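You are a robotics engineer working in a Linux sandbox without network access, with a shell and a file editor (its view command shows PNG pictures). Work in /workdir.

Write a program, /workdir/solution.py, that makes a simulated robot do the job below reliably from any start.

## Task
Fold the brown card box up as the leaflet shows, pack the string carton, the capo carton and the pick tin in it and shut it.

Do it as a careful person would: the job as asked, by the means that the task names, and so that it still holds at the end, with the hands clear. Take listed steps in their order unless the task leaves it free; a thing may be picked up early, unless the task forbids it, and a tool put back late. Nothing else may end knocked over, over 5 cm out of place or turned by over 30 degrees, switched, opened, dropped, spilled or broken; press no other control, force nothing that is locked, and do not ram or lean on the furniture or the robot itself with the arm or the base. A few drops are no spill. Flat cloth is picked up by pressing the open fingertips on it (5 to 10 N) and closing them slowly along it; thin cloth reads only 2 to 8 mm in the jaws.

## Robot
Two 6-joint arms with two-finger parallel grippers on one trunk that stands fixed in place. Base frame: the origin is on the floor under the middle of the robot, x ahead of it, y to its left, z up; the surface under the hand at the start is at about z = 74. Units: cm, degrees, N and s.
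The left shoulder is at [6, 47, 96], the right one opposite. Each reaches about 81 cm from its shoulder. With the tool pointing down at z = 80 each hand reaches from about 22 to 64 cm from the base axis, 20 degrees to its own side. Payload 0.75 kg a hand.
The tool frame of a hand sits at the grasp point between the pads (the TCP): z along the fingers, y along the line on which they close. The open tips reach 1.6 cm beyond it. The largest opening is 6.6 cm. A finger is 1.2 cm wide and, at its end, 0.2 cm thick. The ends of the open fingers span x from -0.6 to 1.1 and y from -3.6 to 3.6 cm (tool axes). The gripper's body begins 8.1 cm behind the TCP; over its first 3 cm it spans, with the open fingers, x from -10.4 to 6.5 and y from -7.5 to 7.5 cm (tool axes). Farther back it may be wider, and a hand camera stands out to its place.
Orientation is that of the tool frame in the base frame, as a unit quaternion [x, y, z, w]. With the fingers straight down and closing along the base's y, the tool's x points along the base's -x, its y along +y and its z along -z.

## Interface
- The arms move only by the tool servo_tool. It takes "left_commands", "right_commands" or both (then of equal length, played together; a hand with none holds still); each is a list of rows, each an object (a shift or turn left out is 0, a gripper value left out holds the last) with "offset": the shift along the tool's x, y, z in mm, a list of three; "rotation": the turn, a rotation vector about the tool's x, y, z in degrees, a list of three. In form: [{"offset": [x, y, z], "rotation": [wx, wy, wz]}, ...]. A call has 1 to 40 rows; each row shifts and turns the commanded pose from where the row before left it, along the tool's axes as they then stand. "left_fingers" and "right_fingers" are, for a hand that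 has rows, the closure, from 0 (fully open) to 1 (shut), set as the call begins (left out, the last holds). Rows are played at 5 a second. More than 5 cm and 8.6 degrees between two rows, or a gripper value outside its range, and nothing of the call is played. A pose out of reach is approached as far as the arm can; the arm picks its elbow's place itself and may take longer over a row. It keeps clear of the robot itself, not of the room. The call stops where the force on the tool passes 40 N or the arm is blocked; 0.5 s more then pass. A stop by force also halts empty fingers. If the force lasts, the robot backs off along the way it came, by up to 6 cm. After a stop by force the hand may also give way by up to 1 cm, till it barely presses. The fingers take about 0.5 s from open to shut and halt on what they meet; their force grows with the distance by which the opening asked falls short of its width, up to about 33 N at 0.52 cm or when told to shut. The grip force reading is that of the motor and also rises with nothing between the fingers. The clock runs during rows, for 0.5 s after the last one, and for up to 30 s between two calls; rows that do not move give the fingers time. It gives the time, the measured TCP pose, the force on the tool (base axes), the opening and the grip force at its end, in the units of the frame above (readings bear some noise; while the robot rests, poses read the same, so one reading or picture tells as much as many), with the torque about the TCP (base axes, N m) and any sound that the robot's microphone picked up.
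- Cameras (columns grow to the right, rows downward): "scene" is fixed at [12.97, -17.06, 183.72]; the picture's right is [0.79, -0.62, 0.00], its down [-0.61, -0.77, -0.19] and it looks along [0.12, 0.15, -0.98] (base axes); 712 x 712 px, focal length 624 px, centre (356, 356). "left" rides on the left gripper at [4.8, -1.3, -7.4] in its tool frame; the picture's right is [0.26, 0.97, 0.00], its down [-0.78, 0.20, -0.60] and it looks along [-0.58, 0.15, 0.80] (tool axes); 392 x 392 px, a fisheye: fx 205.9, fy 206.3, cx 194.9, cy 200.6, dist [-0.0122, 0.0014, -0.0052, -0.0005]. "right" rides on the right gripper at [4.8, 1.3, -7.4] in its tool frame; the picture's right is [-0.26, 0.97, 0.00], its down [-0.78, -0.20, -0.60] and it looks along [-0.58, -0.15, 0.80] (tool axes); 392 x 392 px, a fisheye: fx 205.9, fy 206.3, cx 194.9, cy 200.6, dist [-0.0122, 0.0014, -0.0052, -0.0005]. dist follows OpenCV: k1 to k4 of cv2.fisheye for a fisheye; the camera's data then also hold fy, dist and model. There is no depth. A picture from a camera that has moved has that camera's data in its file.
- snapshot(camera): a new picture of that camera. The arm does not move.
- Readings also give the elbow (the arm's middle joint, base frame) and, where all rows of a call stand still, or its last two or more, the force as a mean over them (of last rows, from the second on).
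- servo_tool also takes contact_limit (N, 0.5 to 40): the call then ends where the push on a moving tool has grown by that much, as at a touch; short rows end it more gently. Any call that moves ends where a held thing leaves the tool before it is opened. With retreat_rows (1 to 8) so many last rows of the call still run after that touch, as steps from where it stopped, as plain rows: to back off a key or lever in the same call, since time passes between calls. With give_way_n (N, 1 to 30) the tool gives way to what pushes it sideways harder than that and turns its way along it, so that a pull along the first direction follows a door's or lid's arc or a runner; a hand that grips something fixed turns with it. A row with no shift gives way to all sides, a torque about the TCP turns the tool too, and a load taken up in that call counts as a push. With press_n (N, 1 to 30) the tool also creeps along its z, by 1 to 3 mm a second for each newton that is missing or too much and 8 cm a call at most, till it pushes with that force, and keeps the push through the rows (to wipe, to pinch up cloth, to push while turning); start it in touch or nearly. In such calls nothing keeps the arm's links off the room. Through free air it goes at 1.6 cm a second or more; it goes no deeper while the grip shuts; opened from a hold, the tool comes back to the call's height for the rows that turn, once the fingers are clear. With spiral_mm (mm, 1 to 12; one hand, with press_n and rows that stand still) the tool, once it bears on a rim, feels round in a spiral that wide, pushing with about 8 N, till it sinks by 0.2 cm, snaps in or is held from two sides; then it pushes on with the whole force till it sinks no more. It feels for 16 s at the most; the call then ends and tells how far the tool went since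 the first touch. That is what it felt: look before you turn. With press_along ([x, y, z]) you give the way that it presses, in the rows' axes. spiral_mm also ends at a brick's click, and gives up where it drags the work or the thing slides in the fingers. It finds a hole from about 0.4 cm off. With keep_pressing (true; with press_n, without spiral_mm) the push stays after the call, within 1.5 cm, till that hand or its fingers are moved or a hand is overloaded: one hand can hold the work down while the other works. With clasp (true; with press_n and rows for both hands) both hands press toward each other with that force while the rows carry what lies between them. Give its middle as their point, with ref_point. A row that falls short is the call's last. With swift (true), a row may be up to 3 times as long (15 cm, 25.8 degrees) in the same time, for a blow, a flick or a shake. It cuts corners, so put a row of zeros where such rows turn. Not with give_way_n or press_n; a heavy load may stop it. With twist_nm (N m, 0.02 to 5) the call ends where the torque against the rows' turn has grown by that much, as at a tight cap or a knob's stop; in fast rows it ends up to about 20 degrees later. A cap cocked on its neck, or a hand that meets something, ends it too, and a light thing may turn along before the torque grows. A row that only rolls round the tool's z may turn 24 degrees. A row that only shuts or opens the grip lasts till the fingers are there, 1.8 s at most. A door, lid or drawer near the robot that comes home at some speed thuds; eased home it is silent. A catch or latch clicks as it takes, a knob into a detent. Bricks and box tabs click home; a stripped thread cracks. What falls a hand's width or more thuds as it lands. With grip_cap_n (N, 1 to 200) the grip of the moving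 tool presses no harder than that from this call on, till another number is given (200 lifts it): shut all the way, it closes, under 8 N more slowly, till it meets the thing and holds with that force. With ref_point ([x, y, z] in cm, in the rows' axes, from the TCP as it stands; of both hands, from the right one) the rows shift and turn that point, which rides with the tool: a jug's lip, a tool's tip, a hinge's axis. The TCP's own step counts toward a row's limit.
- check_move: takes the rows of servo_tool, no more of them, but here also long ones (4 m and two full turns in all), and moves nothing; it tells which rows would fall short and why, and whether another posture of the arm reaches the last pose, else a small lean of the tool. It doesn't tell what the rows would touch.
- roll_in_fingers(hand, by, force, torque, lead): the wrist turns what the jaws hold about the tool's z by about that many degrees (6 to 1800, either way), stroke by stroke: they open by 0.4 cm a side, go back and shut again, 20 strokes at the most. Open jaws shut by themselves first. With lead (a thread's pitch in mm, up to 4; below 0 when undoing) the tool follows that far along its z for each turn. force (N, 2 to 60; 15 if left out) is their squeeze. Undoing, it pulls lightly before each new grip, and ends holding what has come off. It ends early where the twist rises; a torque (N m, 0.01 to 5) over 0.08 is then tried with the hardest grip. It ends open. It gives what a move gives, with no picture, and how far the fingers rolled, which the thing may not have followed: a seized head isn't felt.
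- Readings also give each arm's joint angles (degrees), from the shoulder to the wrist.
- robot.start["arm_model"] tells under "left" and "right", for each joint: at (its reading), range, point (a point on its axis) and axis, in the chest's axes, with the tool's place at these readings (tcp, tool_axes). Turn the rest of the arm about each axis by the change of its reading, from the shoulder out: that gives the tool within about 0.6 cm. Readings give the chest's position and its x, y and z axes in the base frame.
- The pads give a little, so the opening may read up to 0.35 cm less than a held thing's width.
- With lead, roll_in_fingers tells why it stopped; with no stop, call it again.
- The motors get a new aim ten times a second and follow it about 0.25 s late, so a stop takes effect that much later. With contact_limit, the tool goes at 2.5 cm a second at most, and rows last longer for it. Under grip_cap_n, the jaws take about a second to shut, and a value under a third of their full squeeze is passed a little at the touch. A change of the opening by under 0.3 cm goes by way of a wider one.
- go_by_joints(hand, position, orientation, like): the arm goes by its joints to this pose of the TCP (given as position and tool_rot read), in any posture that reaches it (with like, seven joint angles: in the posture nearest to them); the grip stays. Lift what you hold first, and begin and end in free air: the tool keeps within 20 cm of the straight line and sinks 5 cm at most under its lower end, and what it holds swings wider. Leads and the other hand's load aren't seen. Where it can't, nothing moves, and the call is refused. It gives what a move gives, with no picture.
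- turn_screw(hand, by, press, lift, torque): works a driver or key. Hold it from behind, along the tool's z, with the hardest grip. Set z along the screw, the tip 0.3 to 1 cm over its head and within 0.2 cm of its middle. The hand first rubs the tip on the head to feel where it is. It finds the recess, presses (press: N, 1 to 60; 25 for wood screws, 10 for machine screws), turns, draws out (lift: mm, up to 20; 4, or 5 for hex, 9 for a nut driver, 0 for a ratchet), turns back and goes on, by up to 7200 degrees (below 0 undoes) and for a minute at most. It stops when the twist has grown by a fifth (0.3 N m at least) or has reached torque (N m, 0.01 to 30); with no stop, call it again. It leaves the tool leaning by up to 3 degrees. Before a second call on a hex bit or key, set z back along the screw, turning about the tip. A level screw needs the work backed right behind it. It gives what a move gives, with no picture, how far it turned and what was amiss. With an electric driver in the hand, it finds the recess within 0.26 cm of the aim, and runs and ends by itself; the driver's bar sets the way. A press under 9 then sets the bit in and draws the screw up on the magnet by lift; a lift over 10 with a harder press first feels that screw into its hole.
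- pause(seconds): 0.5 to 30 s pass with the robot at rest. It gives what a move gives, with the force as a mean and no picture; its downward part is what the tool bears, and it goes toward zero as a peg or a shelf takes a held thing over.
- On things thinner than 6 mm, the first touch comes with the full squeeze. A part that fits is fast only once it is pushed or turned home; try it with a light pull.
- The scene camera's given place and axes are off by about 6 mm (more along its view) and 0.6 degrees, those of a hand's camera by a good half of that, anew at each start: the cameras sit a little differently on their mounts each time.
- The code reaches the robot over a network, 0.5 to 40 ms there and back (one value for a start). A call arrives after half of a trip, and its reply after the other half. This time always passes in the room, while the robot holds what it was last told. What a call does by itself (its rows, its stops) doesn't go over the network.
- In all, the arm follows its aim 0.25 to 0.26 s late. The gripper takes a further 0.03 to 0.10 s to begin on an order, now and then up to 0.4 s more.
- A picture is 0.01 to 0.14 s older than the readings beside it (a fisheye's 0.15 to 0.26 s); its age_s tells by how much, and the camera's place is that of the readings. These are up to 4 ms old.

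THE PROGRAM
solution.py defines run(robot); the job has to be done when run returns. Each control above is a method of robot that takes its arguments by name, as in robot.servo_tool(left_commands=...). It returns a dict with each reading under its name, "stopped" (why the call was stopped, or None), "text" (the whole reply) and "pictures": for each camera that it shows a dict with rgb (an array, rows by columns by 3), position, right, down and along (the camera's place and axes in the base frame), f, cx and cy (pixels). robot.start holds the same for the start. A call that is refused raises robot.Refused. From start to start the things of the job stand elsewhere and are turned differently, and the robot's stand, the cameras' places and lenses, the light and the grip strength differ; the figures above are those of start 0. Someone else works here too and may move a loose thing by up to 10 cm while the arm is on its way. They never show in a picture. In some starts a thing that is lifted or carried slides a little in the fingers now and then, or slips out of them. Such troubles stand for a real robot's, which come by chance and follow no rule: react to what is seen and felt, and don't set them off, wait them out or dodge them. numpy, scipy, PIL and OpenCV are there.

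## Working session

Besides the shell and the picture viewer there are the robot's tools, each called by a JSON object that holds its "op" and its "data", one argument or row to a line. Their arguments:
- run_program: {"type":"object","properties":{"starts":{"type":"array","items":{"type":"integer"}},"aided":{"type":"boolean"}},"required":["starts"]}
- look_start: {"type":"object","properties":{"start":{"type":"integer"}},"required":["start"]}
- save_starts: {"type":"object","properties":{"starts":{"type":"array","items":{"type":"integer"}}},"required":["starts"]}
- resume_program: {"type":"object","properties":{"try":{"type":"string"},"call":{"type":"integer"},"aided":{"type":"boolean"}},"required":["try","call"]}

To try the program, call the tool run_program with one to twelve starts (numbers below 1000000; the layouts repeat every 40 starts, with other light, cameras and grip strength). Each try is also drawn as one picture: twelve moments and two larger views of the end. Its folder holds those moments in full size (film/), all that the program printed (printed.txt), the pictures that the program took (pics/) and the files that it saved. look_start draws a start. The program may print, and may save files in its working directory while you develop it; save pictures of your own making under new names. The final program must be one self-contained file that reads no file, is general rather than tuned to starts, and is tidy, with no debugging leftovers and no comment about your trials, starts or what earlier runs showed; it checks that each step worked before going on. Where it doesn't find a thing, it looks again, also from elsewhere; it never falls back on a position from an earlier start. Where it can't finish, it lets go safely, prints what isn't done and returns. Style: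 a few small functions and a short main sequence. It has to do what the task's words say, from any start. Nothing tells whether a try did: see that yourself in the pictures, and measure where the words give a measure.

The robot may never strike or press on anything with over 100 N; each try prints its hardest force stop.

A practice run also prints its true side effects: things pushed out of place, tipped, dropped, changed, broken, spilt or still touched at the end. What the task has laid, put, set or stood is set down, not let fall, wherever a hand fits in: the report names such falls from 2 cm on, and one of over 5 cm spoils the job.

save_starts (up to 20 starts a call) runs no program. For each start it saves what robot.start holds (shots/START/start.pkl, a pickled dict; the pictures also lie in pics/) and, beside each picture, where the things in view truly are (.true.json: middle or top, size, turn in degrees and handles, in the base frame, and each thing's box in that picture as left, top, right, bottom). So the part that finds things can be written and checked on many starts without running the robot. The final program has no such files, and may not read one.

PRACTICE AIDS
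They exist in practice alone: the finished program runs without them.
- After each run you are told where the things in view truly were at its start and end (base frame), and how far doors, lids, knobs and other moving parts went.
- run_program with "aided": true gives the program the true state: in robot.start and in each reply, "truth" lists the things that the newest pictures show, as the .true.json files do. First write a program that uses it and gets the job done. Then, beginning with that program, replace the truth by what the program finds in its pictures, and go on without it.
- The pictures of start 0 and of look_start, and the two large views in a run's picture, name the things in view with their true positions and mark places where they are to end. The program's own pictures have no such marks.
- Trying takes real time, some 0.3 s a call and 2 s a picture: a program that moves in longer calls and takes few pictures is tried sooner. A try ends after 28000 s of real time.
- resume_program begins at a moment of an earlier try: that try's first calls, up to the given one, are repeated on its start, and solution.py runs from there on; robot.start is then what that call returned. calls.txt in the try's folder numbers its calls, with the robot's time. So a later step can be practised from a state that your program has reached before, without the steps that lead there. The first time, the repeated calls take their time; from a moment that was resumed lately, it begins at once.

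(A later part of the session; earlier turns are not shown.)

{"op": "run_program", "data": {
  "starts": [29,63,77,45,41,66,56,67,79,43],
  "aided": true
}}

```text
start 29: the program ran to its end; ended at 1348 s after 614 calls; force stops 0; side effects: none; picture: runs/072_start29/film.png
truly, at the start (base frame, cm): brown card box middle [38.1, 21.8, 74.1], turned 163.0 degrees; string carton middle [54.3, -20.3, 74.8], turned -81.0 degrees; brown card box inside top [38.1, 21.6, 74.3], turned 163.0 degrees; capo carton middle [52.0, -8.4, 74.8], turned 165.0 degrees; pick tin middle [53.6, 45.4, 74.8], turned -24.0 degrees; brown card box inner wall middle [43.1, 38.3, 74.1], turned to -0.0 degrees (shut 90.0, open 0.0); brown card box wall top middle [42.3, 35.5, 74.1], turned to -0.0 degrees (shut 90.0, open 0.0); brown card box front wall middle [41.4, 32.6, 74.1], turned to -0.0 degrees (shut 90.0, open 0.0); brown card box left front ear middle [53.2, 29.0, 74.1], turned to -0.0 degrees (shut 90.0, open 0.0); brown card box right front ear middle [29.6, 36.1, 74.1], turned to -0.0 degrees (shut 90.0, open 0.0); brown card box left side middle [49.9, 18.2, 74.1], turned to 0.0 degrees (shut 90.0, open 0.0); brown card box right side middle [26.3, 25.4, 74.1], turned to 0.0 degrees (shut 90.0, open 0.0); brown card box back wall middle [34.9, 11.0, 74.1], turned to -0.0 degrees (shut 90.0, open 0.0); brown card box left back ear middle [46.7, 7.5, 74.1], turned to 0.0 degrees (shut 90.0, open 0.0); brown card box right back ear middle [23.1, 14.6, 74.1], turned to 0.0 degrees (shut 90.0, open 0.0)
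truly, at the end (base frame, cm): brown card box middle [37.6, 1.8, 74.1], turned -175.0 degrees; brown card box inside top [37.6, 1.7, 74.3], turned -175.0 degrees; brown card box wall top middle [36.8, 10.1, 79.5], turned to 79.1 degrees (shut 90.0, open 0.0); brown card box front wall middle [36.8, 10.5, 76.8], turned to 89.6 degrees (shut 90.0, open 0.0); brown card box inner wall middle [36.9, 9.8, 77.0], turned to 100.0 degrees (shut 90.0, open 0.0); brown card box lid flap middle [36.9, 9.3, 76.8], turned to 85.9 degrees (shut 90.0, open 0.0); brown card box right back ear middle [31.7, -7.1, 76.8], turned to 89.5 degrees (shut 90.0, open 0.0); brown card box back wall middle [38.4, -6.9, 76.8], turned to 87.7 degrees (shut 90.0, open 0.0); brown card box lid middle [37.6, 1.1, 79.2], turned to 94.0 degrees (shut 90.0, open 0.0); brown card box right side middle [28.0, 1.0, 76.8], turned to 90.6 degrees (shut 90.0, open 0.0); brown card box right lid wing middle [28.5, 0.6, 77.1], turned to 91.0 degrees (shut 90.0, open 0.0); brown card box left side middle [47.2, 2.7, 76.8], turned to 89.7 degrees (shut 90.0, open 0.0)
truly, parts that move: brown card box inner wall turns from 90 (shut) to 0 (open) degrees: -0 at the start, -0 to 136.3 on the way, 100 at the end; brown card box wall top turns from 90 (shut) to 0 (open) degrees: -0 at the start, -0.9 to 82.5 on the way, 79.1 at the end; brown card box front wall turns from 90 (shut) to 0 (open) degrees: -0 at the start, -2.3 to 90.6 on the way, 89.6 at the end; brown card box left front ear turns from 90 (shut) to 0 (open) degrees: -0 at the start, -45.5 to 150.6 on the way, 89.6 at the end; brown card box right front ear turns from 90 (shut) to 0 (open) degrees: -0 at the start, -64.7 to 151.9 on the way, 89.6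 at the end; brown card box left side turns from 90 (shut) to 0 (open) degrees: 0 at the start, 0 to 151.5 on the way, 89.7 at the end; brown card box right side turns from 90 (shut) to 0 (open) degrees: 0 at the start, 0 to 156.8 on the way, 90.6 at the end; brown card box back wall turns from 90 (shut) to 0 (open) degrees: -0 at the start, -1.3 to 90.6 on the way, 87.7 at the end

start 63: the program ran to its end; ended at 1443 s after 700 calls; force stops 6, the hardest at 40 N; side effects: none; picture: runs/072_start63/film.png
truly, at the start (base frame, cm): brown card box middle [45.5, 8.5, 74.1], turned 155.0 degrees; string carton middle [52.8, -41.9, 74.8], turned 162.0 degrees; brown card box inside top [45.4, 8.4, 74.3], turned 155.0 degrees; capo carton middle [53.7, -24.2, 74.8], turned 53.0 degrees; pick tin middle [70.0, 39.7, 74.8], turned 73.0 degrees; brown card box lid flap middle [31.8, -20.9, 74.1], turned to 0.0 degrees (shut 90.0, open 0.0); brown card box lid middle [36.2, -11.5, 74.1], turned to 0.0 degrees (shut 90.0, open 0.0); brown card box left lid wing middle [46.2, -16.6, 74.1], turned to 0.0 degrees (shut 90.0, open 0.0); brown card box right side middle [34.4, 13.7, 74.1], turned to 0.0 degrees (shut 90.0, open 0.0); brown card box right lid wing middle [25.8, -7.1, 74.1], turned to 0.0 degrees (shut 90.0, open 0.0); brown card box back wall middle [40.7, -1.7, 74.1], turned to -0.0 degrees (shut 90.0, open 0.0); brown card box right back ear middle [29.6, 3.5, 74.1], turned to 0.0 degrees (shut 90.0, open 0.0); brown card box left back ear middle [51.9, -6.9, 74.1], turned to 0.0 degrees (shut 90.0, open 0.0); brown card box right front ear middle [39.1, 23.9, 74.1], turned to -0.0 degrees (shut 90.0, open 0.0); brown card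 box front wall middle [50.3, 18.8, 74.1], turned to -0.0 degrees (shut 90.0, open 0.0); brown card box wall top middle [51.6, 21.5, 74.1], turned to -0.0 degrees (shut 90.0, open 0.0)
truly, at the end (base frame, cm): brown card box middle [34.8, -40.5, 74.1], turned 165.0 degrees; string carton middle [30.8, -42.6, 75.1], turned 75.0 degrees; capo carton middle [32.5, 2.1, 74.8], turned -90.0 degrees; pick tin middle [70.0, 39.7, 74.8], turned 73.0 degrees; brown card box front wall middle [37.0, -32.1, 76.8], turned to 89.6 degrees (shut 90.0, open 0.0); brown card box inner wall middle [36.9, -32.8, 77.0], turned to 100.4 degrees (shut 90.0, open 0.0); brown card box wall top middle [37.0, -32.5, 79.5], turned to 78.7 degrees (shut 90.0, open 0.0); brown card box right side middle [25.4, -38.0, 76.8], turned to 88.7 degrees (shut 90.0, open 0.0); brown card box left side middle [44.1, -43.1, 76.8], turned to 88.7 degrees (shut 90.0, open 0.0); brown card box left back ear middle [39.1, -50.4, 76.9], turned to 89.2 degrees (shut 90.0, open 0.0); brown card box back wall middle [31.8, -51.5, 74.2], turned to 0.1 degrees (shut 90.0, open 0.0); brown card box right lid wing middle [20.2, -59.8, 76.2], turned to 95.3 degrees (shut 90.0, open 0.0); brown card box lid middle [29.0, -61.9, 74.1], turned to -0.2 degrees (shut 90.0, open 0.0); brown card box left lid wing middle [37.5, -64.6, 76.2], turned to 95.8 degrees (shut 90.0, open 0.0)
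truly, parts that move: brown card box lid flap turns from 90 (shut) to 0 (open) degrees: 0 at the start, 0 to 113.5 on the way, 64.8 at the end; brown card box lid turns from 90 (shut) to 0 (open) degrees: 0 at the start, -1.1 to 0.3 on the way, -0.2 at the end; brown card box left lid wing turns from 90 (shut) to 0 (open) degrees: 0 at the start, 0 to 164.4 on the way, 95.8 at the end; brown card box right side turns from 90 (shut) to 0 (open) degrees: 0 at the start, 0 to 151.1 on the way, 88.7 at the end; brown card box right lid wing turns from 90 (shut) to 0 (open) degrees: 0 at the start, 0 to 162.2 on the way, 95.3 at the end; brown card box back wall turns from 90 (shut) to 0 (open) degrees: -0 at the start, -2.2 to 0.4 on the way, 0.1 at the end; brown card box right back ear turns from 90 (shut) to 0 (open) degrees: 0 at the start, -45.4 to 155.3 on the way, 87.8 at the end; brown card box left back ear turns from 90 (shut) to 0 (open) degrees: 0 at the start, -24.2 to 154.2 on the way, 89.2 at the end

start 77: the program ran to its end; ended at 1232 s after 546 calls; force stops 0; side effects: none; picture: runs/072_start77/film.png
truly, at the start (base frame, cm): brown card box middle [40.6, 8.1, 74.1], turned -177.0 degrees; string carton middle [31.0, -29.7, 74.8], turned -60.0 degrees; brown card box inside top [40.6, 7.9, 74.3], turned -177.0 degrees; capo carton middle [46.9, -39.0, 74.8], turned 175.0 degrees; pick tin middle [56.1, 33.5, 74.8], turned -53.0 degrees; brown card box lid flap middle [42.1, -24.4, 74.1], turned to 0.0 degrees (shut 90.0, open 0.0); brown card box lid middle [41.6, -14.0, 74.1], turned to 0.0 degrees (shut 90.0, open 0.0); brown card box right lid wing middle [30.4, -14.9, 74.1], turned to 0.0 degrees (shut 90.0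, open 0.0); brown card box right side middle [28.3, 7.5, 74.1], turned to 0.0 degrees (shut 90.0, open 0.0); brown card box right front ear middle [27.8, 18.8, 74.1], turned to -0.0 degrees (shut 90.0, open 0.0); brown card box front wall middle [40.1, 19.4, 74.1], turned to -0.0 degrees (shut 90.0, open 0.0); brown card box wall top middle [40.0, 22.4, 74.1], turned to -0.0 degrees (shut 90.0, open 0.0); brown card box left lid wing middle [52.9, -13.9, 74.1], turned to 0.0 degrees (shut 90.0, open 0.0); brown card box inner wall middle [39.9, 25.3, 74.1], turned to -0.0 degrees (shut 90.0, open 0.0); brown card box right back ear middle [28.8, -3.7, 74.1], turned to 0.0 degrees (shut 90.0, open 0.0); brown card box back wall middle [41.1, -3.2, 74.1], turned to -0.0 degrees (shut 90.0, open 0.0)
truly, at the end (base frame, cm): brown card box middle [37.9, 0.7, 74.1], turned -175.0 degrees; brown card box inside top [37.9, 0.6, 74.3], turned -175.0 degrees; brown card box wall top middle [37.2, 9.0, 79.5], turned to 77.6 degrees (shut 90.0, open 0.0); brown card box right back ear middle [31.8, -8.1, 76.8], turned to 89.5 degrees (shut 90.0, open 0.0); brown card box front wall middle [37.2, 9.4, 76.8], turned to 89.6 degrees (shut 90.0, open 0.0); brown card box inner wall middle [37.3, 8.7, 77.0], turned to 101.5 degrees (shut 90.0, open 0.0); brown card box back wall middle [38.6, -8.0, 76.8], turned to 87.8 degrees (shut 90.0, open 0.0); brown card box right lid wing middle [28.8, -0.4, 77.1], turned to 91.0 degrees (shut 90.0, open 0.0); brown card box lid middle [38.0, 0.0, 79.1], turned to 94.5 degrees (shut 90.0, open 0.0); brown card box right side middle [28.3, 0.0, 76.8], turned to 89.7 degrees (shut 90.0, open 0.0); brown card box left side middle [47.5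, 1.5, 76.8], turned to 89.7 degrees (shut 90.0, open 0.0); leaflet middle [67.2, -16.8, 87.3], turned -97.0 degrees
truly, parts that move: brown card box lid flap turns from 90 (shut) to 0 (open) degrees: 0 at the start, 0 to 121.3 on the way, 85.3 at the end; brown card box lid turns from 90 (shut) to 0 (open) degrees: 0 at the start, -0.9 to 94.5 on the way, 94.5 at the end; brown card box right lid wing turns from 90 (shut) to 0 (open) degrees: 0 at the start, 0 to 160.5 on the way, 91 at the end; brown card box right side turns from 90 (shut) to 0 (open) degrees: 0 at the start, 0 to 152.4 on the way, 89.7 at the end; brown card box right front ear turns from 90 (shut) to 0 (open) degrees: -0 at the start, -50.4 to 151.9 on the way, 89.6 at the end; brown card box front wall turns from 90 (shut) to 0 (open) degrees: -0 at the start, -1.1 to 90.5 on the way, 89.6 at the end; brown card box wall top turns from 90 (shut) to 0 (open) degrees: -0 at the start, -0.5 to 81.1 on the way, 77.6 at the end; brown card box left lid wing turns from 90 (shut) to 0 (open) degrees: 0 at the start, 0 to 160 on the way, 92.8 at the end

start 45: the program ran to its end; ended at 1330 s after 601 calls; force stops 0; side effects: none; picture: runs/072_start45/film.png
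truly, at the start (base frame, cm): brown card box middle [33.6, 4.2, 74.1], turned 158.0 degrees; string carton middle [34.1, -38.1, 74.8], turned -65.0 degrees; brown card box inside top [33.5, 4.1, 74.3], turned 158.0 degrees; capo carton middle [47.9, -42.6, 74.8], turned -146.0 degrees; pick tin middle [24.9, 46.1, 74.8], turned 103.0 degrees; brown card box front wall middle [37.8, 14.7, 74.1], turned to -0.0 degrees (shut 90.0, open 0.0); brown card box wall top middle [38.9, 17.5, 74.1], turned to -0.0 degrees (shut 90.0, open 0.0); brown card box right front ear middle [26.4, 19.3, 74.1], turned to -0.0 degrees (shut 90.0, open 0.0); brown card box inner wall middle [40.0, 20.2, 74.1], turned to -0.0 degrees (shut 90.0, open 0.0); brown card box right side middle [22.2, 8.8, 74.1], turned to 0.0 degrees (shut 90.0, open 0.0); brown card box left front ear middle [49.2, 10.0, 74.1], turned to -0.0 degrees (shut 90.0, open 0.0); brown card box left side middle [45.0, -0.4, 74.1], turned to 0.0 degrees (shut 90.0, open 0.0); brown card box back wall middle [29.3, -6.3, 74.1], turned to -0.0 degrees (shut 90.0, open 0.0); brown card box right back ear middle [18.0, -1.6, 74.1], turned to 0.0 degrees (shut 90.0, open 0.0); brown card box left lid wing middle [35.6, -20.8, 74.1], turned to 0.0 degrees (shut 90.0, open 0.0); brown card box left back ear middle [40.8, -10.8, 74.1], turned to 0.0 degrees (shut 90.0, open 0.0)
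truly, at the end (base frame, cm): brown card box middle [37.7, 1.4, 74.1], turned -175.0 degrees; brown card box inside top [37.8, 1.3, 74.3], turned -175.0 degrees; brown card box wall top middle [37.0, 9.8, 79.5], turned to 78.3 degrees (shut 90.0, open 0.0); brown card box front wall middle [36.9, 10.1, 76.8], turned to 89.6 degrees (shut 90.0, open 0.0); brown card box inner wall middle [37.0, 9.4, 77.0], turned to 100.8 degrees (shut 90.0, open 0.0); brown card box right back ear middle [31.8, -7.5, 76.8], turned to 89.5 degrees (shut 90.0, open 0.0); brown card box back wall middle [38.6, -7.2, 76.8], turned to 88.9 degrees (shut 90.0, open 0.0); brown card box lid middle [37.8, 0.9, 79.2], turned to 92.9 degrees (shut 90.0, open 0.0); brown card box right lid wing middle [28.6, 0.3, 77.1], turned to 90.0 degrees (shut 90.0, open 0.0); brown card box right side middle [28.1, 0.5, 76.8], turned to 89.5 degrees (shut 90.0, open 0.0); brown card box left side middle [47.4, 2.4, 76.8], turned to 89.5 degrees (shut 90.0, open 0.0)
truly, parts that move: brown card box front wall turns from 90 (shut) to 0 (open) degrees: -0 at the start, -2.4 to 90.5 on the way, 89.6 at the end; brown card box wall top turns from 90 (shut) to 0 (open) degrees: -0 at the start, -0.8 to 80.5 on the way, 78.3 at the end; brown card box right front ear turns from 90 (shut) to 0 (open) degrees: -0 at the start, -34 to 151.8 on the way, 89.6 at the end; brown card box inner wall turns from 90 (shut) to 0 (open) degrees: -0 at the start, -0 to 130.7 on the way, 100.8 at the end; brown card box right side turns from 90 (shut) to 0 (open) degrees: 0 at the start, 0 to 148.2 on the way, 89.5 at the end; brown card box left front ear turns from 90 (shut) to 0 (open) degrees: -0 at the start, -27.9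 to 150.9 on the way, 90.4 at the end; brown card box left side turns from 90 (shut) to 0 (open) degrees: 0 at the start, 0 to 146.8 on the way, 89.5 at the end; brown card box back wall turns from 90 (shut) to 0 (open) degrees: -0 at the start, -1.6 to 90.5 on the way, 88.9 at the end

start 41: the program ran to its end; ended at 1275 s after 580 calls; force stops 0; side effects: none; picture: runs/072_start41/film.png
truly, at the start (base frame, cm): brown card box middle [41.7, 3.3, 74.1], turned 157.0 degrees; string carton middle [35.3, -41.7, 74.8], turned 155.0 degrees; brown card box inside top [41.7, 3.2, 74.3], turned 157.0 degrees; capo carton middle [63.2, -30.3, 74.8], turned -77.0 degrees; pick tin middle [44.2, 36.2, 74.8], turned -19.0 degrees; brown card box left lid wing middle [43.4, -21.7, 74.1], turned to 0.0 degrees (shut 90.0, open 0.0); brown card box right side middle [30.4, 8.1, 74.1], turned to 0.0 degrees (shut 90.0, open 0.0); brown card box lid flap middle [29.2, -26.6, 74.1], turned to 0.0 degrees (shut 90.0, open 0.0); brown card box right back ear middle [26.0, -2.3, 74.1], turned to 0.0 degrees (shut 90.0, open 0.0); brown card box right front ear middle [34.8, 18.5, 74.1], turned to -0.0 degrees (shut 90.0, open 0.0); brown card box lid middle [33.2, -17.1, 74.1], turned to 0.0 degrees (shut 90.0, open 0.0); brown card box back wall middle [37.4, -7.1, 74.1], turned to -0.0 degrees (shut 90.0, open 0.0); brown card box left back ear middle [48.7, -11.8, 74.1], turned to 0.0 degrees (shut 90.0, open 0.0); brown card box front wall middle [46.1, 13.8, 74.1], turned to -0.0 degrees (shut 90.0, open 0.0); brown card box right lid wing middle [22.7, -13.0, 74.1], turned to 0.0 degrees (shut 90.0, open 0.0); brown card box wall top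 middle [47.3, 16.5, 74.1], turned to -0.0 degrees (shut 90.0, open 0.0)
truly, at the end (base frame, cm): brown card box middle [37.6, 2.7, 74.1], turned -172.0 degrees; brown card box inside top [37.7, 2.5, 74.3], turned -172.0 degrees; brown card box wall top middle [36.4, 10.9, 79.5], turned to 78.2 degrees (shut 90.0, open 0.0); brown card box front wall middle [36.4, 11.2, 76.8], turned to 89.6 degrees (shut 90.0, open 0.0); brown card box inner wall middle [36.5, 10.5, 77.0], turned to 100.9 degrees (shut 90.0, open 0.0); brown card box lid flap middle [36.6, 10.1, 77.0], turned to 86.7 degrees (shut 90.0, open 0.0); brown card box right back ear middle [32.2, -6.5, 76.8], turned to 90.0 degrees (shut 90.0, open 0.0); brown card box back wall middle [38.9, -6.0, 76.8], turned to 87.7 degrees (shut 90.0, open 0.0); brown card box lid middle [37.7, 2.0, 79.3], turned to 93.1 degrees (shut 90.0, open 0.0); brown card box right lid wing middle [28.6, 1.0, 77.3], turned to 90.1 degrees (shut 90.0, open 0.0); brown card box right side middle [28.1, 1.3, 76.8], turned to 90.3 degrees (shut 90.0, open 0.0); brown card box left side middle [47.2, 4.0, 76.8], turned to 89.5 degrees (shut 90.0, open 0.0)
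truly, parts that move: brown card box left lid wing turns from 90 (shut) to 0 (open) degrees: 0 at the start, 0 to 164.4 on the way, 95.4 at the end; brown card box right side turns from 90 (shut) to 0 (open) degrees: 0 at the start, 0 to 153.4 on the way, 90.3 at the end; brown card box lid flap turns from 90 (shut) to 0 (open) degrees: 0 at the start, 0 to 121.7 on the way, 86.7 at the end; brown card box right back ear turns from 90 (shut) to 0 (open) degrees: 0 at the start, -53.6 to 156.2 on the way, 90 at the end; brown card box right front ear turns from 90 (shut) to 0 (open) degrees: -0 at the start, -53.6 to 152 on the way, 89.6 at the end; brown card box lid turns from 90 (shut) to 0 (open) degrees: 0 at the start, -0.6 to 93.1 on the way, 93.1 at the end; brown card box back wall turns from 90 (shut) to 0 (open) degrees: -0 at the start, -2.1 to 90.5 on the way, 87.7 at the end; brown card box left back ear turns from 90 (shut) to 0 (open) degrees: 0 at the start, -28.6 to 153.2 on the way, 89.5 at the end

start 66: the program ran to its end; ended at 1226 s after 550 calls; force stops 0; side effects: none; picture: runs/072_start66/film.png
truly, at the start (base frame, cm): brown card box middle [30.3, -6.3, 74.1], turned -156.0 degrees; string carton middle [23.2, -53.2, 74.8], turned 131.0 degrees; brown card box inside top [30.3, -6.5, 74.3], turned -156.0 degrees; capo carton middle [28.8, -42.9, 74.8], turned 178.0 degrees; pick tin middle [36.5, 20.4, 74.8], turned -72.0 degrees; brown card box front wall middle [25.6, 4.0, 74.1], turned to -0.0 degrees (shut 90.0, open 0.0); brown card box wall top middle [24.4, 6.7, 74.1], turned to -0.0 degrees (shut 90.0, open 0.0); brown card box inner wall middle [23.2, 9.4, 74.1], turned to -0.0 degrees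 (shut 90.0, open 0.0); brown card box left side middle [41.5, -1.3, 74.1], turned to 0.0 degrees (shut 90.0, open 0.0); brown card box right side middle [19.0, -11.4, 74.1], turned to 0.0 degrees (shut 90.0, open 0.0); brown card box left front ear middle [36.9, 9.0, 74.1], turned to -0.0 degrees (shut 90.0, open 0.0); brown card box right front ear middle [14.4, -1.1, 74.1], turned to -0.0 degrees (shut 90.0, open 0.0); brown card box back wall middle [34.9, -16.7, 74.1], turned to -0.0 degrees (shut 90.0, open 0.0); brown card box left back ear middle [46.1, -11.6, 74.1], turned to 0.0 degrees (shut 90.0, open 0.0); brown card box right back ear middle [23.6, -21.6, 74.1], turned to 0.0 degrees (shut 90.0, open 0.0); brown card box lid middle [39.3, -26.5, 74.1], turned to 0.0 degrees (shut 90.0, open 0.0)
truly, at the end (base frame, cm): brown card box middle [38.0, 1.8, 74.1], turned -172.0 degrees; brown card box inside top [38.0, 1.6, 74.3], turned -172.0 degrees; brown card box wall top middle [36.8, 10.0, 79.5], turned to 79.1 degrees (shut 90.0, open 0.0); brown card box front wall middle [36.8, 10.4, 76.8], turned to 89.6 degrees (shut 90.0, open 0.0); brown card box inner wall middle [36.9, 9.7, 77.0], turned to 100.0 degrees (shut 90.0, open 0.0); brown card box right back ear middle [32.5, -7.4, 76.8], turned to 89.6 degrees (shut 90.0, open 0.0); brown card box lid flap middle [36.9, 9.2, 76.8], turned to 86.0 degrees (shut 90.0, open 0.0); brown card box back wall middle [39.2, -6.9, 76.8], turned to 87.7 degrees (shut 90.0, open 0.0); brown card box lid middle [38.1, 1.1, 79.2], turned to 93.8 degrees (shut 90.0, open 0.0); brown card box right lid wing middle [29.0, 0.1, 77.2], turned to 90.2 degrees (shut 90.0, open 0.0); brown card box right side middle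 [28.4, 0.4, 76.8], turned to 89.9 degrees (shut 90.0, open 0.0); brown card box left side middle [47.6, 3.1, 76.8], turned to 89.7 degrees (shut 90.0, open 0.0); leaflet middle [69.1, -12.0, 87.3], turned -97.0 degrees
truly, parts that move: brown card box front wall turns from 90 (shut) to 0 (open) degrees: -0 at the start, -0.3 to 90.5 on the way, 89.6 at the end; brown card box wall top turns from 90 (shut) to 0 (open) degrees: -0 at the start, -0.3 to 81.6 on the way, 79.1 at the end; brown card box inner wall turns from 90 (shut) to 0 (open) degrees: -0 at the start, -0.2 to 129.2 on the way, 100 at the end; brown card box left side turns from 90 (shut) to 0 (open) degrees: 0 at the start, 0 to 146.7 on the way, 89.7 at the end; brown card box right side turns from 90 (shut) to 0 (open) degrees: 0 at the start, 0 to 152.2 on the way, 89.9 at the end; brown card box left front ear turns from 90 (shut) to 0 (open) degrees: -0 at the start, -27.9 to 151.8 on the way, 89.6 at the end; brown card box right front ear turns from 90 (shut) to 0 (open) degrees: -0 at the start, -49.8 to 151.5 on the way, 89.6 at the end; brown card box back wall turns from 90 (shut) to 0 (open) degrees: -0 at the start, -2.1 to 90.5 on the way, 87.7 at the end

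start 56: the program ran to its end; ended at 1490 s after 703 calls; force stops 0; side effects: none; picture: runs/072_start56/film.png
truly, at the start (base frame, cm): brown card box middle [45.0, 5.3, 74.1], turned 168.0 degrees; string carton middle [37.2, -41.7, 74.8], turned 23.0 degrees; brown card box inside top [45.0, 5.1, 74.3], turned 168.0 degrees; capo carton middle [51.8, -40.0, 74.8], turned 154.0 degrees; pick tin middle [48.0, 35.5, 74.8], turned -82.0 degrees; brown card box lid flap middle [38.3, -26.5, 74.1], turned to 0.0 degrees (shut 90.0, open 0.0); brown card box lid middle [40.5, -16.3, 74.1], turned to 0.0 degrees (shut 90.0, open 0.0); brown card box right lid wing middle [29.4, -14.4, 74.1], turned to 0.0 degrees (shut 90.0, open 0.0); brown card box right side middle [32.9, 7.8, 74.1], turned to 0.0 degrees (shut 90.0, open 0.0); brown card box right back ear middle [30.6, -3.2, 74.1], turned to 0.0 degrees (shut 90.0, open 0.0); brown card box left lid wing middle [51.4, -19.0, 74.1], turned to 0.0 degrees (shut 90.0, open 0.0); brown card box back wall middle [42.7, -5.8, 74.1], turned to -0.0 degrees (shut 90.0, open 0.0); brown card box right front ear middle [35.2, 18.8, 74.1], turned to -0.0 degrees (shut 90.0, open 0.0); brown card box left back ear middle [54.7, -8.2, 74.1], turned to 0.0 degrees (shut 90.0, open 0.0); brown card box front wall middle [47.3, 16.4, 74.1], turned to -0.0 degrees (shut 90.0, open 0.0); brown card box wall top middle [47.9, 19.3, 74.1], turned to -0.0 degrees (shut 90.0, open 0.0)
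truly, at the end (base frame, cm): brown card box middle [38.0, 1.8, 74.1], turned -174.0 degrees; brown card box inside top [38.0, 1.7, 74.3], turned -174.0 degrees; brown card box wall top middle [37.1, 10.1, 79.5], turned to 78.2 degrees (shut 90.0, open 0.0); brown card box front wall middle [37.0, 10.5, 76.8], turned to 89.6 degrees (shut 90.0, open 0.0); brown card box inner wall middle [37.1, 9.8, 77.0], turned to 100.8 degrees (shut 90.0, open 0.0); brown card box lid flap middle [37.2, 9.3, 76.9], turned to 86.5 degrees (shut 90.0, open 0.0); brown card box right back ear middle [32.2, -7.2, 76.8], turned to 89.7 degrees (shut 90.0, open 0.0); brown card box back wall middle [39.0, -6.9, 76.8], turned to 87.7 degrees (shut 90.0, open 0.0); brown card box lid middle [38.1, 1.1, 79.3], turned to 93.4 degrees (shut 90.0, open 0.0); brown card box left back ear middle [45.6, -5.7, 76.8], turned to 89.5 degrees (shut 90.0, open 0.0); brown card box right lid wing middle [28.9, 0.4, 77.2], turned to 89.7 degrees (shut 90.0, open 0.0); brown card box right side middle [28.4, 0.8, 76.8], turned to 89.5 degrees (shut 90.0, open 0.0); brown card box left lid wing middle [46.9, 2.4, 77.2], turned to 97.4 degrees (shut 90.0, open 0.0); brown card box left side middle [47.6, 2.9, 76.8], turned to 89.5 degrees (shut 90.0, open 0.0)
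truly, parts that move: brown card box lid flap turns from 90 (shut) to 0 (open) degrees: 0 at the start, 0 to 120.8 on the way, 86.5 at the end; brown card box lid turns from 90 (shut) to 0 (open) degrees: 0 at the start, -0.6 to 93.4 on the way, 93.4 at the end; brown card box right lid wing turns from 90 (shut) to 0 (open) degrees: 0 at the start, 0 to 163.1 on the way, 89.7 at the end; brown card box right side turns from 90 (shut) to 0 (open) degrees: 0 at the start, 0 to 148.4 on the way, 89.5 at the end; brown card box right back ear turns from 90 (shut) to 0 (open) degrees: 0 at the start, -34.5 to 155.6 on the way, 89.7 at the end; brown card box left lid wing turns from 90 (shut) to 0 (open) degrees: 0 at the start, 0 to 165.1 on the way, 97.4 at the end; brown card box back wall turns from 90 (shut) to 0 (open) degrees: -0 at the start, -1.8 to 90.5 on the way, 87.7 at the end; brown card box right front ear turns from 90 (shut) to 0 (open) degrees: -0 at the start, -34.6 to 151.9 on the way, 89.6 at the end

start 67: the program ran to its end; ended at 1289 s after 575 calls; force stops 0; side effects: none; picture: runs/072_start67/film.png
truly, at the start (base frame, cm): brown card box middle [47.7, 10.2, 74.1], turned 146.0 degrees; string carton middle [51.5, -25.8, 74.8], turned -103.0 degrees; brown card box inside top [47.6, 10.1, 74.3], turned 146.0 degrees; capo carton middle [51.9, -37.3, 74.8], turned -44.0 degrees; pick tin middle [41.5, 39.9, 74.8], turned -3.0 degrees; brown card box right side middle [37.6, 17.1, 74.2], turned to 0.0 degrees (shut 90.0, open 0.0); brown card box right back ear middle [31.2, 7.8, 74.2], turned to 0.0 degrees (shut 90.0, open 0.0); brown card box right front ear middle [43.9, 26.4, 74.2], turned to -0.0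 degrees (shut 90.0, open 0.0); brown card box back wall middle [41.4, 0.8, 74.2], turned to 0.0 degrees (shut 90.0, open 0.0); brown card box front wall middle [54.1, 19.5, 74.1], turned to 0.0 degrees (shut 90.0, open 0.0); brown card box wall top middle [55.8, 22.0, 74.1], turned to 0.0 degrees (shut 90.0, open 0.0); brown card box inner wall middle [57.5, 24.4, 74.1], turned to 0.0 degrees (shut 90.0, open 0.0); brown card box right lid wing middle [25.8, -2.0, 74.1], turned to 0.0 degrees (shut 90.0, open 0.0); brown card box lid flap middle [29.4, -16.6, 74.2], turned to 0.0 degrees (shut 90.0, open 0.0); brown card box lid middle [35.3, -8.1, 74.2], turned to -0.0 degrees (shut 90.0, open 0.0); brown card box left side middle [57.9, 3.2, 74.1], turned to 0.0 degrees (shut 90.0, open 0.0)
truly, at the end (base frame, cm): brown card box middle [38.4, 2.0, 74.1], turned -172.0 degrees; brown card box inside top [38.4, 1.8, 74.3], turned -172.0 degrees; brown card box wall top middle [37.2, 10.3, 79.5], turned to 79.0 degrees (shut 90.0, open 0.0); brown card box front wall middle [37.2, 10.6, 76.8], turned to 89.6 degrees (shut 90.0, open 0.0); brown card box inner wall middle [37.3, 9.9, 77.0], turned to 100.1 degrees (shut 90.0, open 0.0); brown card box right back ear middle [32.8, -7.1, 76.8], turned to 90.2 degrees (shut 90.0, open 0.0); brown card box lid flap middle [37.3, 9.5, 76.8], turned to 86.2 degrees (shut 90.0, open 0.0); brown card box back wall middle [39.5, -6.7, 76.8], turned to 87.8 degrees (shut 90.0, open 0.0); brown card box lid middle [38.4, 1.3, 79.3], turned to 93.6 degrees (shut 90.0, open 0.0); brown card box right lid wing middle [29.3, 0.3, 77.2], turned to 90.1 degrees (shut 90.0, open 0.0); brown card box right side middle [28.8, 0.7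, 76.8], turned to 89.7 degrees (shut 90.0, open 0.0); brown card box left side middle [47.9, 3.3, 76.8], turned to 89.7 degrees (shut 90.0, open 0.0)
truly, parts that move: brown card box right side turns from 90 (shut) to 0 (open) degrees: 0 at the start, 0 to 150.9 on the way, 89.7 at the end; brown card box right back ear turns from 90 (shut) to 0 (open) degrees: 0 at the start, -44.9 to 155.8 on the way, 90.2 at the end; brown card box right front ear turns from 90 (shut) to 0 (open) degrees: -0 at the start, -44.9 to 151.5 on the way, 89.6 at the end; brown card box back wall turns from 90 (shut) to 0 (open) degrees: 0 at the start, -1.7 to 90.5 on the way, 87.8 at the end; brown card box front wall turns from 90 (shut) to 0 (open) degrees: 0 at the start, -3.2 to 90.5 on the way, 89.6 at the end; brown card box wall top turns from 90 (shut) to 0 (open) degrees: 0 at the start, -0.3 to 81.9 on the way, 79 at the end; brown card box inner wall turns from 90 (shut) to 0 (open) degrees: 0 at the start, 0 to 130.9 on the way, 100.1 at the end; brown card box right lid wing turns from 90 (shut) to 0 (open) degrees: 0 at the start, 0 to 161.1 on the way, 90.1 at the end

start 79: the program ran to its end; ended at 1361 s after 631 calls; force stops 0; side effects: none; picture: runs/072_start79/film.png
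truly, at the start (base frame, cm): brown card box middle [37.2, 0.0, 74.1], turned -161.0 degrees; string carton middle [24.2, -55.7, 74.8], turned -105.0 degrees; brown card box inside top [37.2, -0.1, 74.3], turned -161.0 degrees; capo carton middle [36.2, -48.0, 74.8], turned 103.0 degrees; pick tin middle [26.6, 26.7, 74.8], turned -103.0 degrees; brown card box right side middle [25.6, -4.0, 74.1], turned to 0.0 degrees (shut 90.0, open 0.0); brown card box right front ear middle [21.9, 6.6, 74.1], turned to -0.0 degrees (shut 90.0, open 0.0); brown card box front wall middle [33.4, 10.7, 74.1], turned to -0.0 degrees (shut 90.0, open 0.0); brown card box wall top middle [32.4, 13.6, 74.1], turned to -0.0 degrees (shut 90.0, open 0.0); brown card box lid flap middle [47.9, -30.6, 74.1], turned to 0.0 degrees (shut 90.0, open 0.0); brown card box right back ear middle [29.3, -14.6, 74.1], turned to 0.0 degrees (shut 90.0, open 0.0); brown card box inner wall middle [31.5, 16.3, 74.1], turned to -0.0 degrees (shut 90.0, open 0.0); brown card box back wall middle [40.9, -10.6, 74.1], turned to -0.0 degrees (shut 90.0, open 0.0); brown card box right lid wing middle [34.0, -24.9, 74.1], turned to 0.0 degrees (shut 90.0, open 0.0); brown card box left side middle [48.8, 4.1, 74.1], turned to 0.0 degrees (shut 90.0, open 0.0); brown card box left front ear middle [45.1, 14.7, 74.1], turned to -0.0 degrees (shut 90.0, open 0.0)
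truly, at the end (base frame, cm): brown card box middle [38.0, 1.2, 74.1], turned -175.0 degrees; brown card box inside top [38.0, 1.0, 74.3], turned -175.0 degrees; brown card box wall top middle [37.3, 9.5, 79.5], turned to 81.0 degrees (shut 90.0, open 0.0); brown card box front wall middle [37.3, 9.8, 76.8], turned to 89.5 degrees (shut 90.0, open 0.0); brown card box right back ear middle [32.0, -7.7, 76.8], turned to 90.2 degrees (shut 90.0, open 0.0); brown card box inner wall middle [37.4, 9.1, 76.9], turned to 98.2 degrees (shut 90.0, open 0.0); brown card box back wall middle [38.7, -7.6, 76.8], turned to 87.8 degrees (shut 90.0, open 0.0); brown card box lid middle [38.1, 0.5, 79.2], turned to 94.1 degrees (shut 90.0, open 0.0); brown card box right lid wing middle [28.9, 0.0, 77.1], turned to 90.1 degrees (shut 90.0, open 0.0); brown card box right side middle [28.4, 0.4, 76.8], turned to 89.7 degrees (shut 90.0, open 0.0); brown card box left side middle [47.6, 2.0, 76.8], turned to 89.7 degrees (shut 90.0, open 0.0)
truly, parts that move: brown card box right side turns from 90 (shut) to 0 (open) degrees: 0 at the start, 0 to 152.8 on the way, 89.7 at the end; brown card box right front ear turns from 90 (shut) to 0 (open) degrees: -0 at the start, -51.5 to 152.1 on the way, 89.6 at the end; brown card box front wall turns from 90 (shut) to 0 (open) degrees: -0 at the start, -0.7 to 90.6 on the way, 89.5 at the end; brown card box wall top turns from 90 (shut) to 0 (open) degrees: -0 at the start, -0.4 to 83.6 on the way, 81 at the end; brown card box lid flap turns from 90 (shut) to 0 (open) degrees: 0 at the start, 0 to 123.2 on the way, 85.8 at the end; brown card box right back ear turns from 90 (shut) to 0 (open) degrees: 0 at the start, -51.4 to 155.3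 on the way, 90.2 at the end; brown card box inner wall turns from 90 (shut) to 0 (open) degrees: -0 at the start, -0.5 to 129.1 on the way, 98.2 at the end; brown card box back wall turns from 90 (shut) to 0 (open) degrees: -0 at the start, -1.7 to 90.5 on the way, 87.8 at the end

start 43: the program ran to its end; ended at 1310 s after 601 calls; force stops 0; side effects: none; picture: runs/072_start43/film.png
truly, at the start (base frame, cm): brown card box middle [43.8, 5.5, 74.1], turned 160.0 degrees; string carton middle [37.6, -41.6, 74.8], turned -175.0 degrees; brown card box inside top [43.8, 5.3, 74.3], turned 160.0 degrees; capo carton middle [56.2, -35.4, 74.8], turned -117.0 degrees; pick tin middle [35.1, 37.0, 74.8], turned 98.0 degrees; brown card box lid flap middle [32.5, -24.9, 74.1], turned to 0.0 degrees (shut 90.0, open 0.0); brown card box lid middle [36.1, -15.2, 74.1], turned to 0.0 degrees (shut 90.0, open 0.0); brown card box right side middle [32.3, 9.8, 74.1], turned to 0.0 degrees (shut 90.0, open 0.0); brown card box left lid wing middle [46.5, -19.5, 74.1], turned to 0.0 degrees (shut 90.0, open 0.0); brown card box right front ear middle [36.2, 20.3, 74.1], turned to -0.0 degrees (shut 90.0, open 0.0); brown card box right lid wing middle [25.4, -11.6, 74.1], turned to 0.0 degrees (shut 90.0, open 0.0); brown card box right back ear middle [28.4, -0.7, 74.1], turned to 0.0 degrees (shut 90.0, open 0.0); brown card box front wall middle [47.8, 16.1, 74.1], turned to -0.0 degrees (shut 90.0, open 0.0); brown card box back wall middle [39.9, -5.1, 74.1], turned to -0.0 degrees (shut 90.0, open 0.0); brown card box wall top middle [48.8, 18.9, 74.1], turned to -0.0 degrees (shut 90.0, open 0.0); brown card box left back ear middle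 [51.4, -9.3, 74.1], turned to 0.0 degrees (shut 90.0, open 0.0)
truly, at the end (base frame, cm): brown card box middle [38.5, 1.9, 74.1], turned -174.0 degrees; brown card box inside top [38.5, 1.7, 74.3], turned -174.0 degrees; brown card box wall top middle [37.5, 10.2, 79.5], turned to 80.5 degrees (shut 90.0, open 0.0); brown card box front wall middle [37.5, 10.5, 76.8], turned to 89.5 degrees (shut 90.0, open 0.0); brown card box inner wall middle [37.6, 9.8, 77.0], turned to 98.6 degrees (shut 90.0, open 0.0); brown card box right back ear middle [32.7, -7.2, 76.8], turned to 89.7 degrees (shut 90.0, open 0.0); brown card box back wall middle [39.4, -6.9, 76.8], turned to 87.7 degrees (shut 90.0, open 0.0); brown card box lid middle [38.5, 1.2, 79.2], turned to 94.2 degrees (shut 90.0, open 0.0); brown card box right side middle [28.9, 0.8, 76.8], turned to 89.7 degrees (shut 90.0, open 0.0); brown card box right lid wing middle [29.4, 0.4, 77.1], turned to 90.5 degrees (shut 90.0, open 0.0); brown card box left side middle [48.1, 2.9, 76.8], turned to 89.7 degrees (shut 90.0, open 0.0)
truly, parts that move: brown card box lid flap turns from 90 (shut) to 0 (open) degrees: 0 at the start, 0 to 123.6 on the way, 85.6 at the end; brown card box lid turns from 90 (shut) to 0 (open) degrees: 0 at the start, -0.9 to 94.4 on the way, 94.2 at the end; brown card box right side turns from 90 (shut) to 0 (open) degrees: 0 at the start, 0 to 149.2 on the way, 89.7 at the end; brown card box left lid wing turns from 90 (shut) to 0 (open) degrees: 0 at the start, 0 to 162.1 on the way, 94 at the end; brown card box right front ear turns from 90 (shut) to 0 (open) degrees: -0 at the start, -38.3 to 151.8 on the way, 89.6 at the end; brown card box right lid wing turns from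 90 (shut) to 0 (open) degrees: 0 at the start, 0 to 159.8 on the way, 90.5 at the end; brown card box right back ear turns from 90 (shut) to 0 (open) degrees: 0 at the start, -38.3 to 155.2 on the way, 89.7 at the end; brown card box front wall turns from 90 (shut) to 0 (open) degrees: -0 at the start, -1.4 to 90.5 on the way, 89.5 at the end
```

```bash
cd /workdir && for d in runs/072*; do echo "== $d"; grep "SNAG\|UNFIN\|stopped\|refused" $d/brief.txt | cut -c1-230; done
```

```text
== runs/072_start29
  SNAG 58 Snag("the string carton isn't in the hand") ['make_room:920', '__enter__:141', 'carrying:886']
== runs/072_start41
  ! 307 stopped in row 2 (left hand): the held thing left the tool; the commanded pose is now the measured one
== runs/072_start43
  ! 101 stopped in row 10 (left hand): the held thing left the tool; the commanded pose is now the measured one
  ! 318 stopped in row 2 (left hand): the held thing left the tool; the commanded pose is now the measured one
  ! 320 stopped in row 2 (left hand): the held thing left the tool; the commanded pose is now the measured one
  ! 321 stopped in row 5 (left hand): the held thing left the tool; the commanded pose is now the measured one
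== runs/072_start45
== runs/072_start56
  ! 294 stopped in row 5 (left hand): the held thing left the tool; the commanded pose is now the measured one
  SNAG 294 Slip('stopped in row 5 (left hand): the held thing left the tool; the commanded pose is now the measured one') ['close_front:1210', 'prise:992', 'move:289']
  SNAG 426 Snag("the far wing can't be lifted") ['fold_up:1041', 'prise:1002']
== runs/072_start63
  ! 193 stopped in row 2 (left hand): the force on the tool passed its limit at 40 N (the readings are from after the stop); the commanded pose is now the measured one
  SNAG 193 Snag('stopped in row 2 (left hand): the force on the tool passed its limit at 40 N (the readings are from after the stop); the commanded pose is now t ['fold_up:1041', 'prise:997', 'move:289']
  SNAG 566 Snag("the capo carton isn't in the box") ['pack:942', 'expect:32']
  ! 611 stopped in row 8 (left hand): the force on the tool passed its limit at 40 N (the readings are from after the stop); the commanded pose is now the measured one
  SNAG 611 Snag('stopped in row 8 (left hand): the force on the tool passed its limit at 40 N (the readings are from after the stop); the commanded pose is now t ['pack:934', 'shift_box:805', 'slide_box:790']
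  ! 633 stopped in row 8 (left hand): the force on the tool passed its limit at 40 N (the readings are from after the stop); the commanded pose is now the measured one
  SNAG 633 Snag('stopped in row 8 (left hand): the force on the tool passed its limit at 40 N (the readings are from after the stop); the commanded pose is now t ['pack:934', 'shift_box:805', 'slide_box:790']
  ! 655 stopped in row 8 (left hand): the force on the tool passed its limit at 40 N (the readings are from after the stop); the commanded pose is now the measured one
  SNAG 655 Snag('stopped in row 8 (left hand): the force on the tool passed its limit at 40 N (the readings are from after the stop); the commanded pose is now t ['pack:934', 'shift_box:805', 'slide_box:790']
  ! 677 stopped in row 7 (left hand): the force on the tool passed its limit at 40 N (the readings are from after the stop); the commanded pose is now the measured one
  SNAG 677 Snag('stopped in row 7 (left hand): the force on the tool passed its limit at 40 N (the readings are from after the stop); the commanded pose is now t ['pack:934', 'shift_box:805', 'slide_box:790']
  ! 699 stopped in row 8 (right hand): the force on the tool passed its limit at 40 N (the readings are from after the stop); the commanded pose is now the measured one
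  SNAG 699 Snag('stopped in row 8 (right hand): the force on the tool passed its limit at 40 N (the readings are from after the stop); the commanded pose is now  ['pack:934', 'shift_box:805', 'slide_box:790']
UNFINISHED dev: too many snags
== runs/072_start66
  ! 90 stopped in row 7 (left hand): the held thing left the tool; the commanded pose is now the measured one
  ! 277 stopped in row 2 (left hand): the held thing left the tool; the commanded pose is now the measured one
== runs/072_start67
== runs/072_start77
  ! 271 stopped in row 2 (left hand): the held thing left the tool; the commanded pose is now the measured one
== runs/072_start79
  ! 310 stopped in row 2 (left hand): the held thing left the tool; the commanded pose is now the measured one
```

View /workdir/runs/072_start63/film.png

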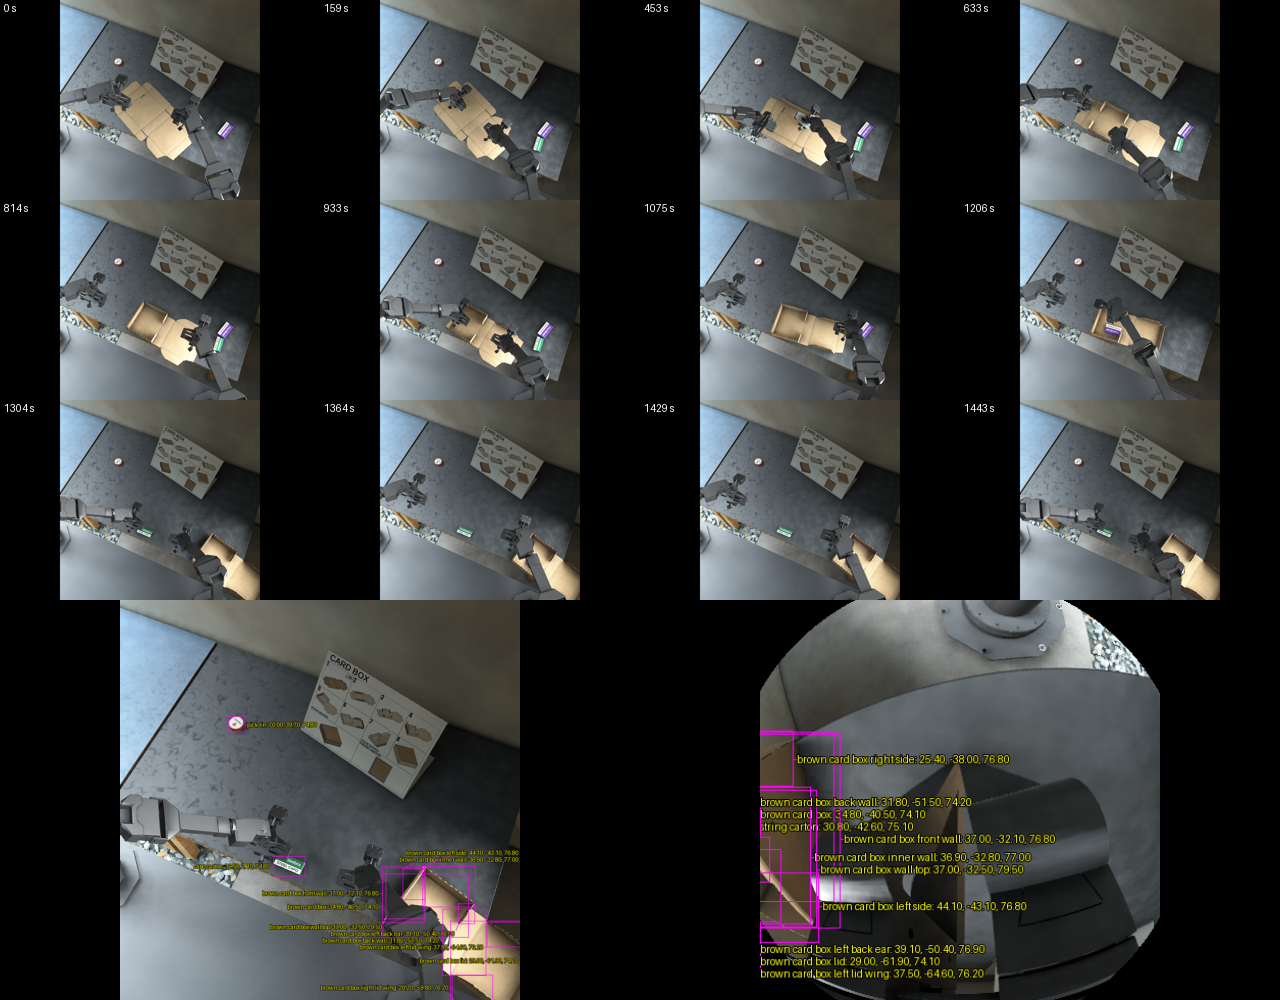

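```bash
cd /workdir && ./L 072_start63 11 | sed -n 1,75p | grep -v "release\|back_off" | cut -c1-215
```

```text
--- 11 pack capo carton
548 withdraw:622 R[11.  24.26 23.86][11.58 30.01 23.85] e[0.08 0.11 -0.] F[-4 -4 0] w5.78/0  
550 LOOK shift_box:801 n=423 moved[-0.01 -0.04  0.1 ] err[ 0.01 -0.41 -0.11] cpu1.6 
549 locate capo carton scene True [ 43.17 -41.29  74.88] 0 err [ 0.07 -0.59] -1
551 pick:859 R[-0.91 39.47 8.56][-0.24 46.  8.54] e[-0.17 0.19 0.19] F[7 0 1] w6.57/0  
552 locate capo carton right True [ 42.81 -41.1   74.88] 0 err [-0.29 -0.4 ] -1
553 pick:861 R[-0.26 39.29 3.08][0.36 45.83 3.06] e[0.12 0.24 0.21] F[0 0 4] w6.57/0  
554 settle:327 R[-0.33 39.14 2.81][0.31 45.67 2.83] e[0.04 0.08 -0.04] F[7 1 2] w6.57/0  
555 pick:863 R[-0.31 39.  0.32][0.33 45.54 0.36] e[0.07 -0.06 -0.02] F[-1 0 2] w6.57/0  
556 pick:864 R[-0.02 40.31 0.21][0.34 44.18 0.22] e[0.21 -0.08 -0.15] F[1 0 4] w3.89/16  
557 pack:939 R[-1.44 2.81 6.88][-5.33 2.8  6.88] e[0.31 -0.21 -0.13] F[10 13 0] w3.89/16   capo[42.1 -1.  81.5]y-83
559 LOOK pack:940 n=314 moved[-0.02 -0.03  0.08] err[-0.01 -0.44 -0.02] cpu1.7 
560 put:873 R[-1.39 2.83 6.16][-5.28 2.82 6.15] e[0.36 -0.18 -0.49] F[-3 -3 2] w3.89/16   capo[42.  -1.  80.8]y-83
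561 settle:327 R[-1.96 2.8  7.33][-5.85 2.81 7.36] e[-0.19 -0.19 0.71] F[1 1 -3] w3.89/16   capo[42.6 -0.9 82. ]y-83t1
562 settle:327 R[-1.82 2.85 6.75][-5.71 2.86 6.75] e[-0.06 -0.14 0.11] F[-5 -7 -2] w3.89/16   capo[42.4 -1.  81.4]y-83t1
563 put:875 R[-1.79 3.03 0.54][-5.68 3.05 0.54] e[-0.04 0.04 -0.1] F[-1 -1 3] w3.89/16   capo[42.4 -1.2 75.2]y-84t1
564 put:879 R[-1.17 3.2  0.28][-5.99 3.21 0.24] e[0.11 0.2 -0.38] F[8 9 2] w4.82/0  
565 rise:338 R[-1.11 3.21 9.1][-5.93 3.21 9.05] e[0.05 0.01 -0.18] F[-1 -1 -4] w4.82/0  
  SNAG 566 Snag("the capo carton isn't in the box") ['pack:942', 'expect:32']
576 LOOK shift_box:801 n=421 moved[ 0.02  0.04 -0.12] err[ 0.02 -0.41 -0.14] cpu1.7 
575 locate capo carton scene True [42.87 -1.34 74.88] 96 err [ 0.47 -0.14] 0
577 tug:833 R[-4.42 -0.27 8.37][-3.94 5.55 5.27] e[0.02 -0.13 0.08] F[-1 0 3] w6.61/0  
578 locate capo carton right True [42.56 -1.41 74.88] 96 err [ 0.16 -0.21] 0
579 tug:836 R[-3.89 2.06 5.73][-3.75 3.66 4.89] e[0.06 0.04 -0.29] F[-2 -2 2] w1.81/0  
580 tug:837 R[-3.62 2.86 2.46] e[0.24 0.04 -0.35] F[3 2 3] w0.01/6  
581 settle:327 R[-3.9  2.89 2.72] e[-0.02 0.07 -0.09] F[-3 -1 -5] w0.01/6  
582 press:330 R[-4.  2.73 1.88] e[-0.12 -0.08 0.27] F[8 7 10] w0.01/5   box(38.4,1.5,186,0)
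583 press:333 R[-4.08 2.65 1.89] e[-0.07 -0.07 0.01] F[5 5 11] w0.01/5   box(38.5,1.5,186,0)
585 drag:778 R[5.72 45.5  1.95] e[-0.26 -0.03 0.07] F[2 -6 7] w0.01/5   box(34.8,-40.5,165,0) stri[ 30.8 -42.6  75.1]y75 capo[ 37.6 -44.5  75.1]y-105
586 rise:338 R[5.46 45.94 3.99] e[-0.26 0.43 0.04] F[0 -1 -5] w0.01/6  
587 pick:859 R[2.42 45.73 8.53][8.99 45.68 8.44] e[-0.37 0.09 0.13] F[5 0 0] w6.57/0  
588 locate capo carton right True [ 37.3  -44.78  74.88] 74 err [-0.3  -0.28] -1
589 pick:861 R[8.42 44.34 2.9][2.31 46.74 2.99] e[-0.4  0.11 0.09] F[-1 1 3] w6.57/0  
590 settle:327 R[8.78 44.14 2.79][2.68 46.58 2.79] e[-0.05 -0.05 -0.07] F[-2 0 0] w6.57/0  
591 pick:863 R[8.83 44.15 0.44][2.73 46.58 0.45] e[0.  -0.05 0.09] F[-1 0 2] w6.57/0  
592 pick:864 R[7.67 44.65 0.28][4.01 46.08 0.29] e[0.06 -0.06 -0.07] F[-1 0 4] w3.93/15  
593 pack:939 R[-1.63 2.66 6.69][-5.56 2.68 6.69] e[0.1 -0.33 -0.31] F[6 7 1] w3.93/15   capo[42.3 -1.  81.5]y-84
595 LOOK pack:940 n=97 moved[-9.71  4.03 -6.3 ] err[-6.1  45.53 14.56] cpu4.4 
596 put:873 R[-1.38 3.1  6.04][-5.31 3.11 6.03] e[0.35 0.1 -0.61] F[-3 -7 0] w3.93/16   capo[32.   2.1 80.9]y-90
597 settle:327 R[-1.82 3.04 6.63][-5.75 3.05 6.62] e[-0.09 0.04 -0.01] F[2 4 -2] w3.93/15   capo[32.5  2.1 81.5]y-90
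598 put:875 R[-1.93 2.92 0.97][-5.86 2.93 0.96] e[-0.2 -0.06 0.33] F[0 0 2] w3.93/15   capo[32.6  2.3 75.8]y-90
599 settle:327 R[-1.94 2.98 0.69][-5.87 2.97 0.71] e[-0.2 -0.03 0.06] F[-1 0 2] w3.93/16  
600 put:879 R[-1.37 3.21 0.46][-6.18 3.2  0.47] e[-0.07 0.18 -0.18] F[5 9 2] w4.81/0   capo[32.5  2.1 74.8]y-90
601 rise:338 R[-1.55 3.07 9.7][-6.36 3.06 9.74] e[-0.17 -0.14 0.25] F[-1 -1 -4] w4.81/0  
DONE 11 pack capo carton call 602 t1292 real1164
```

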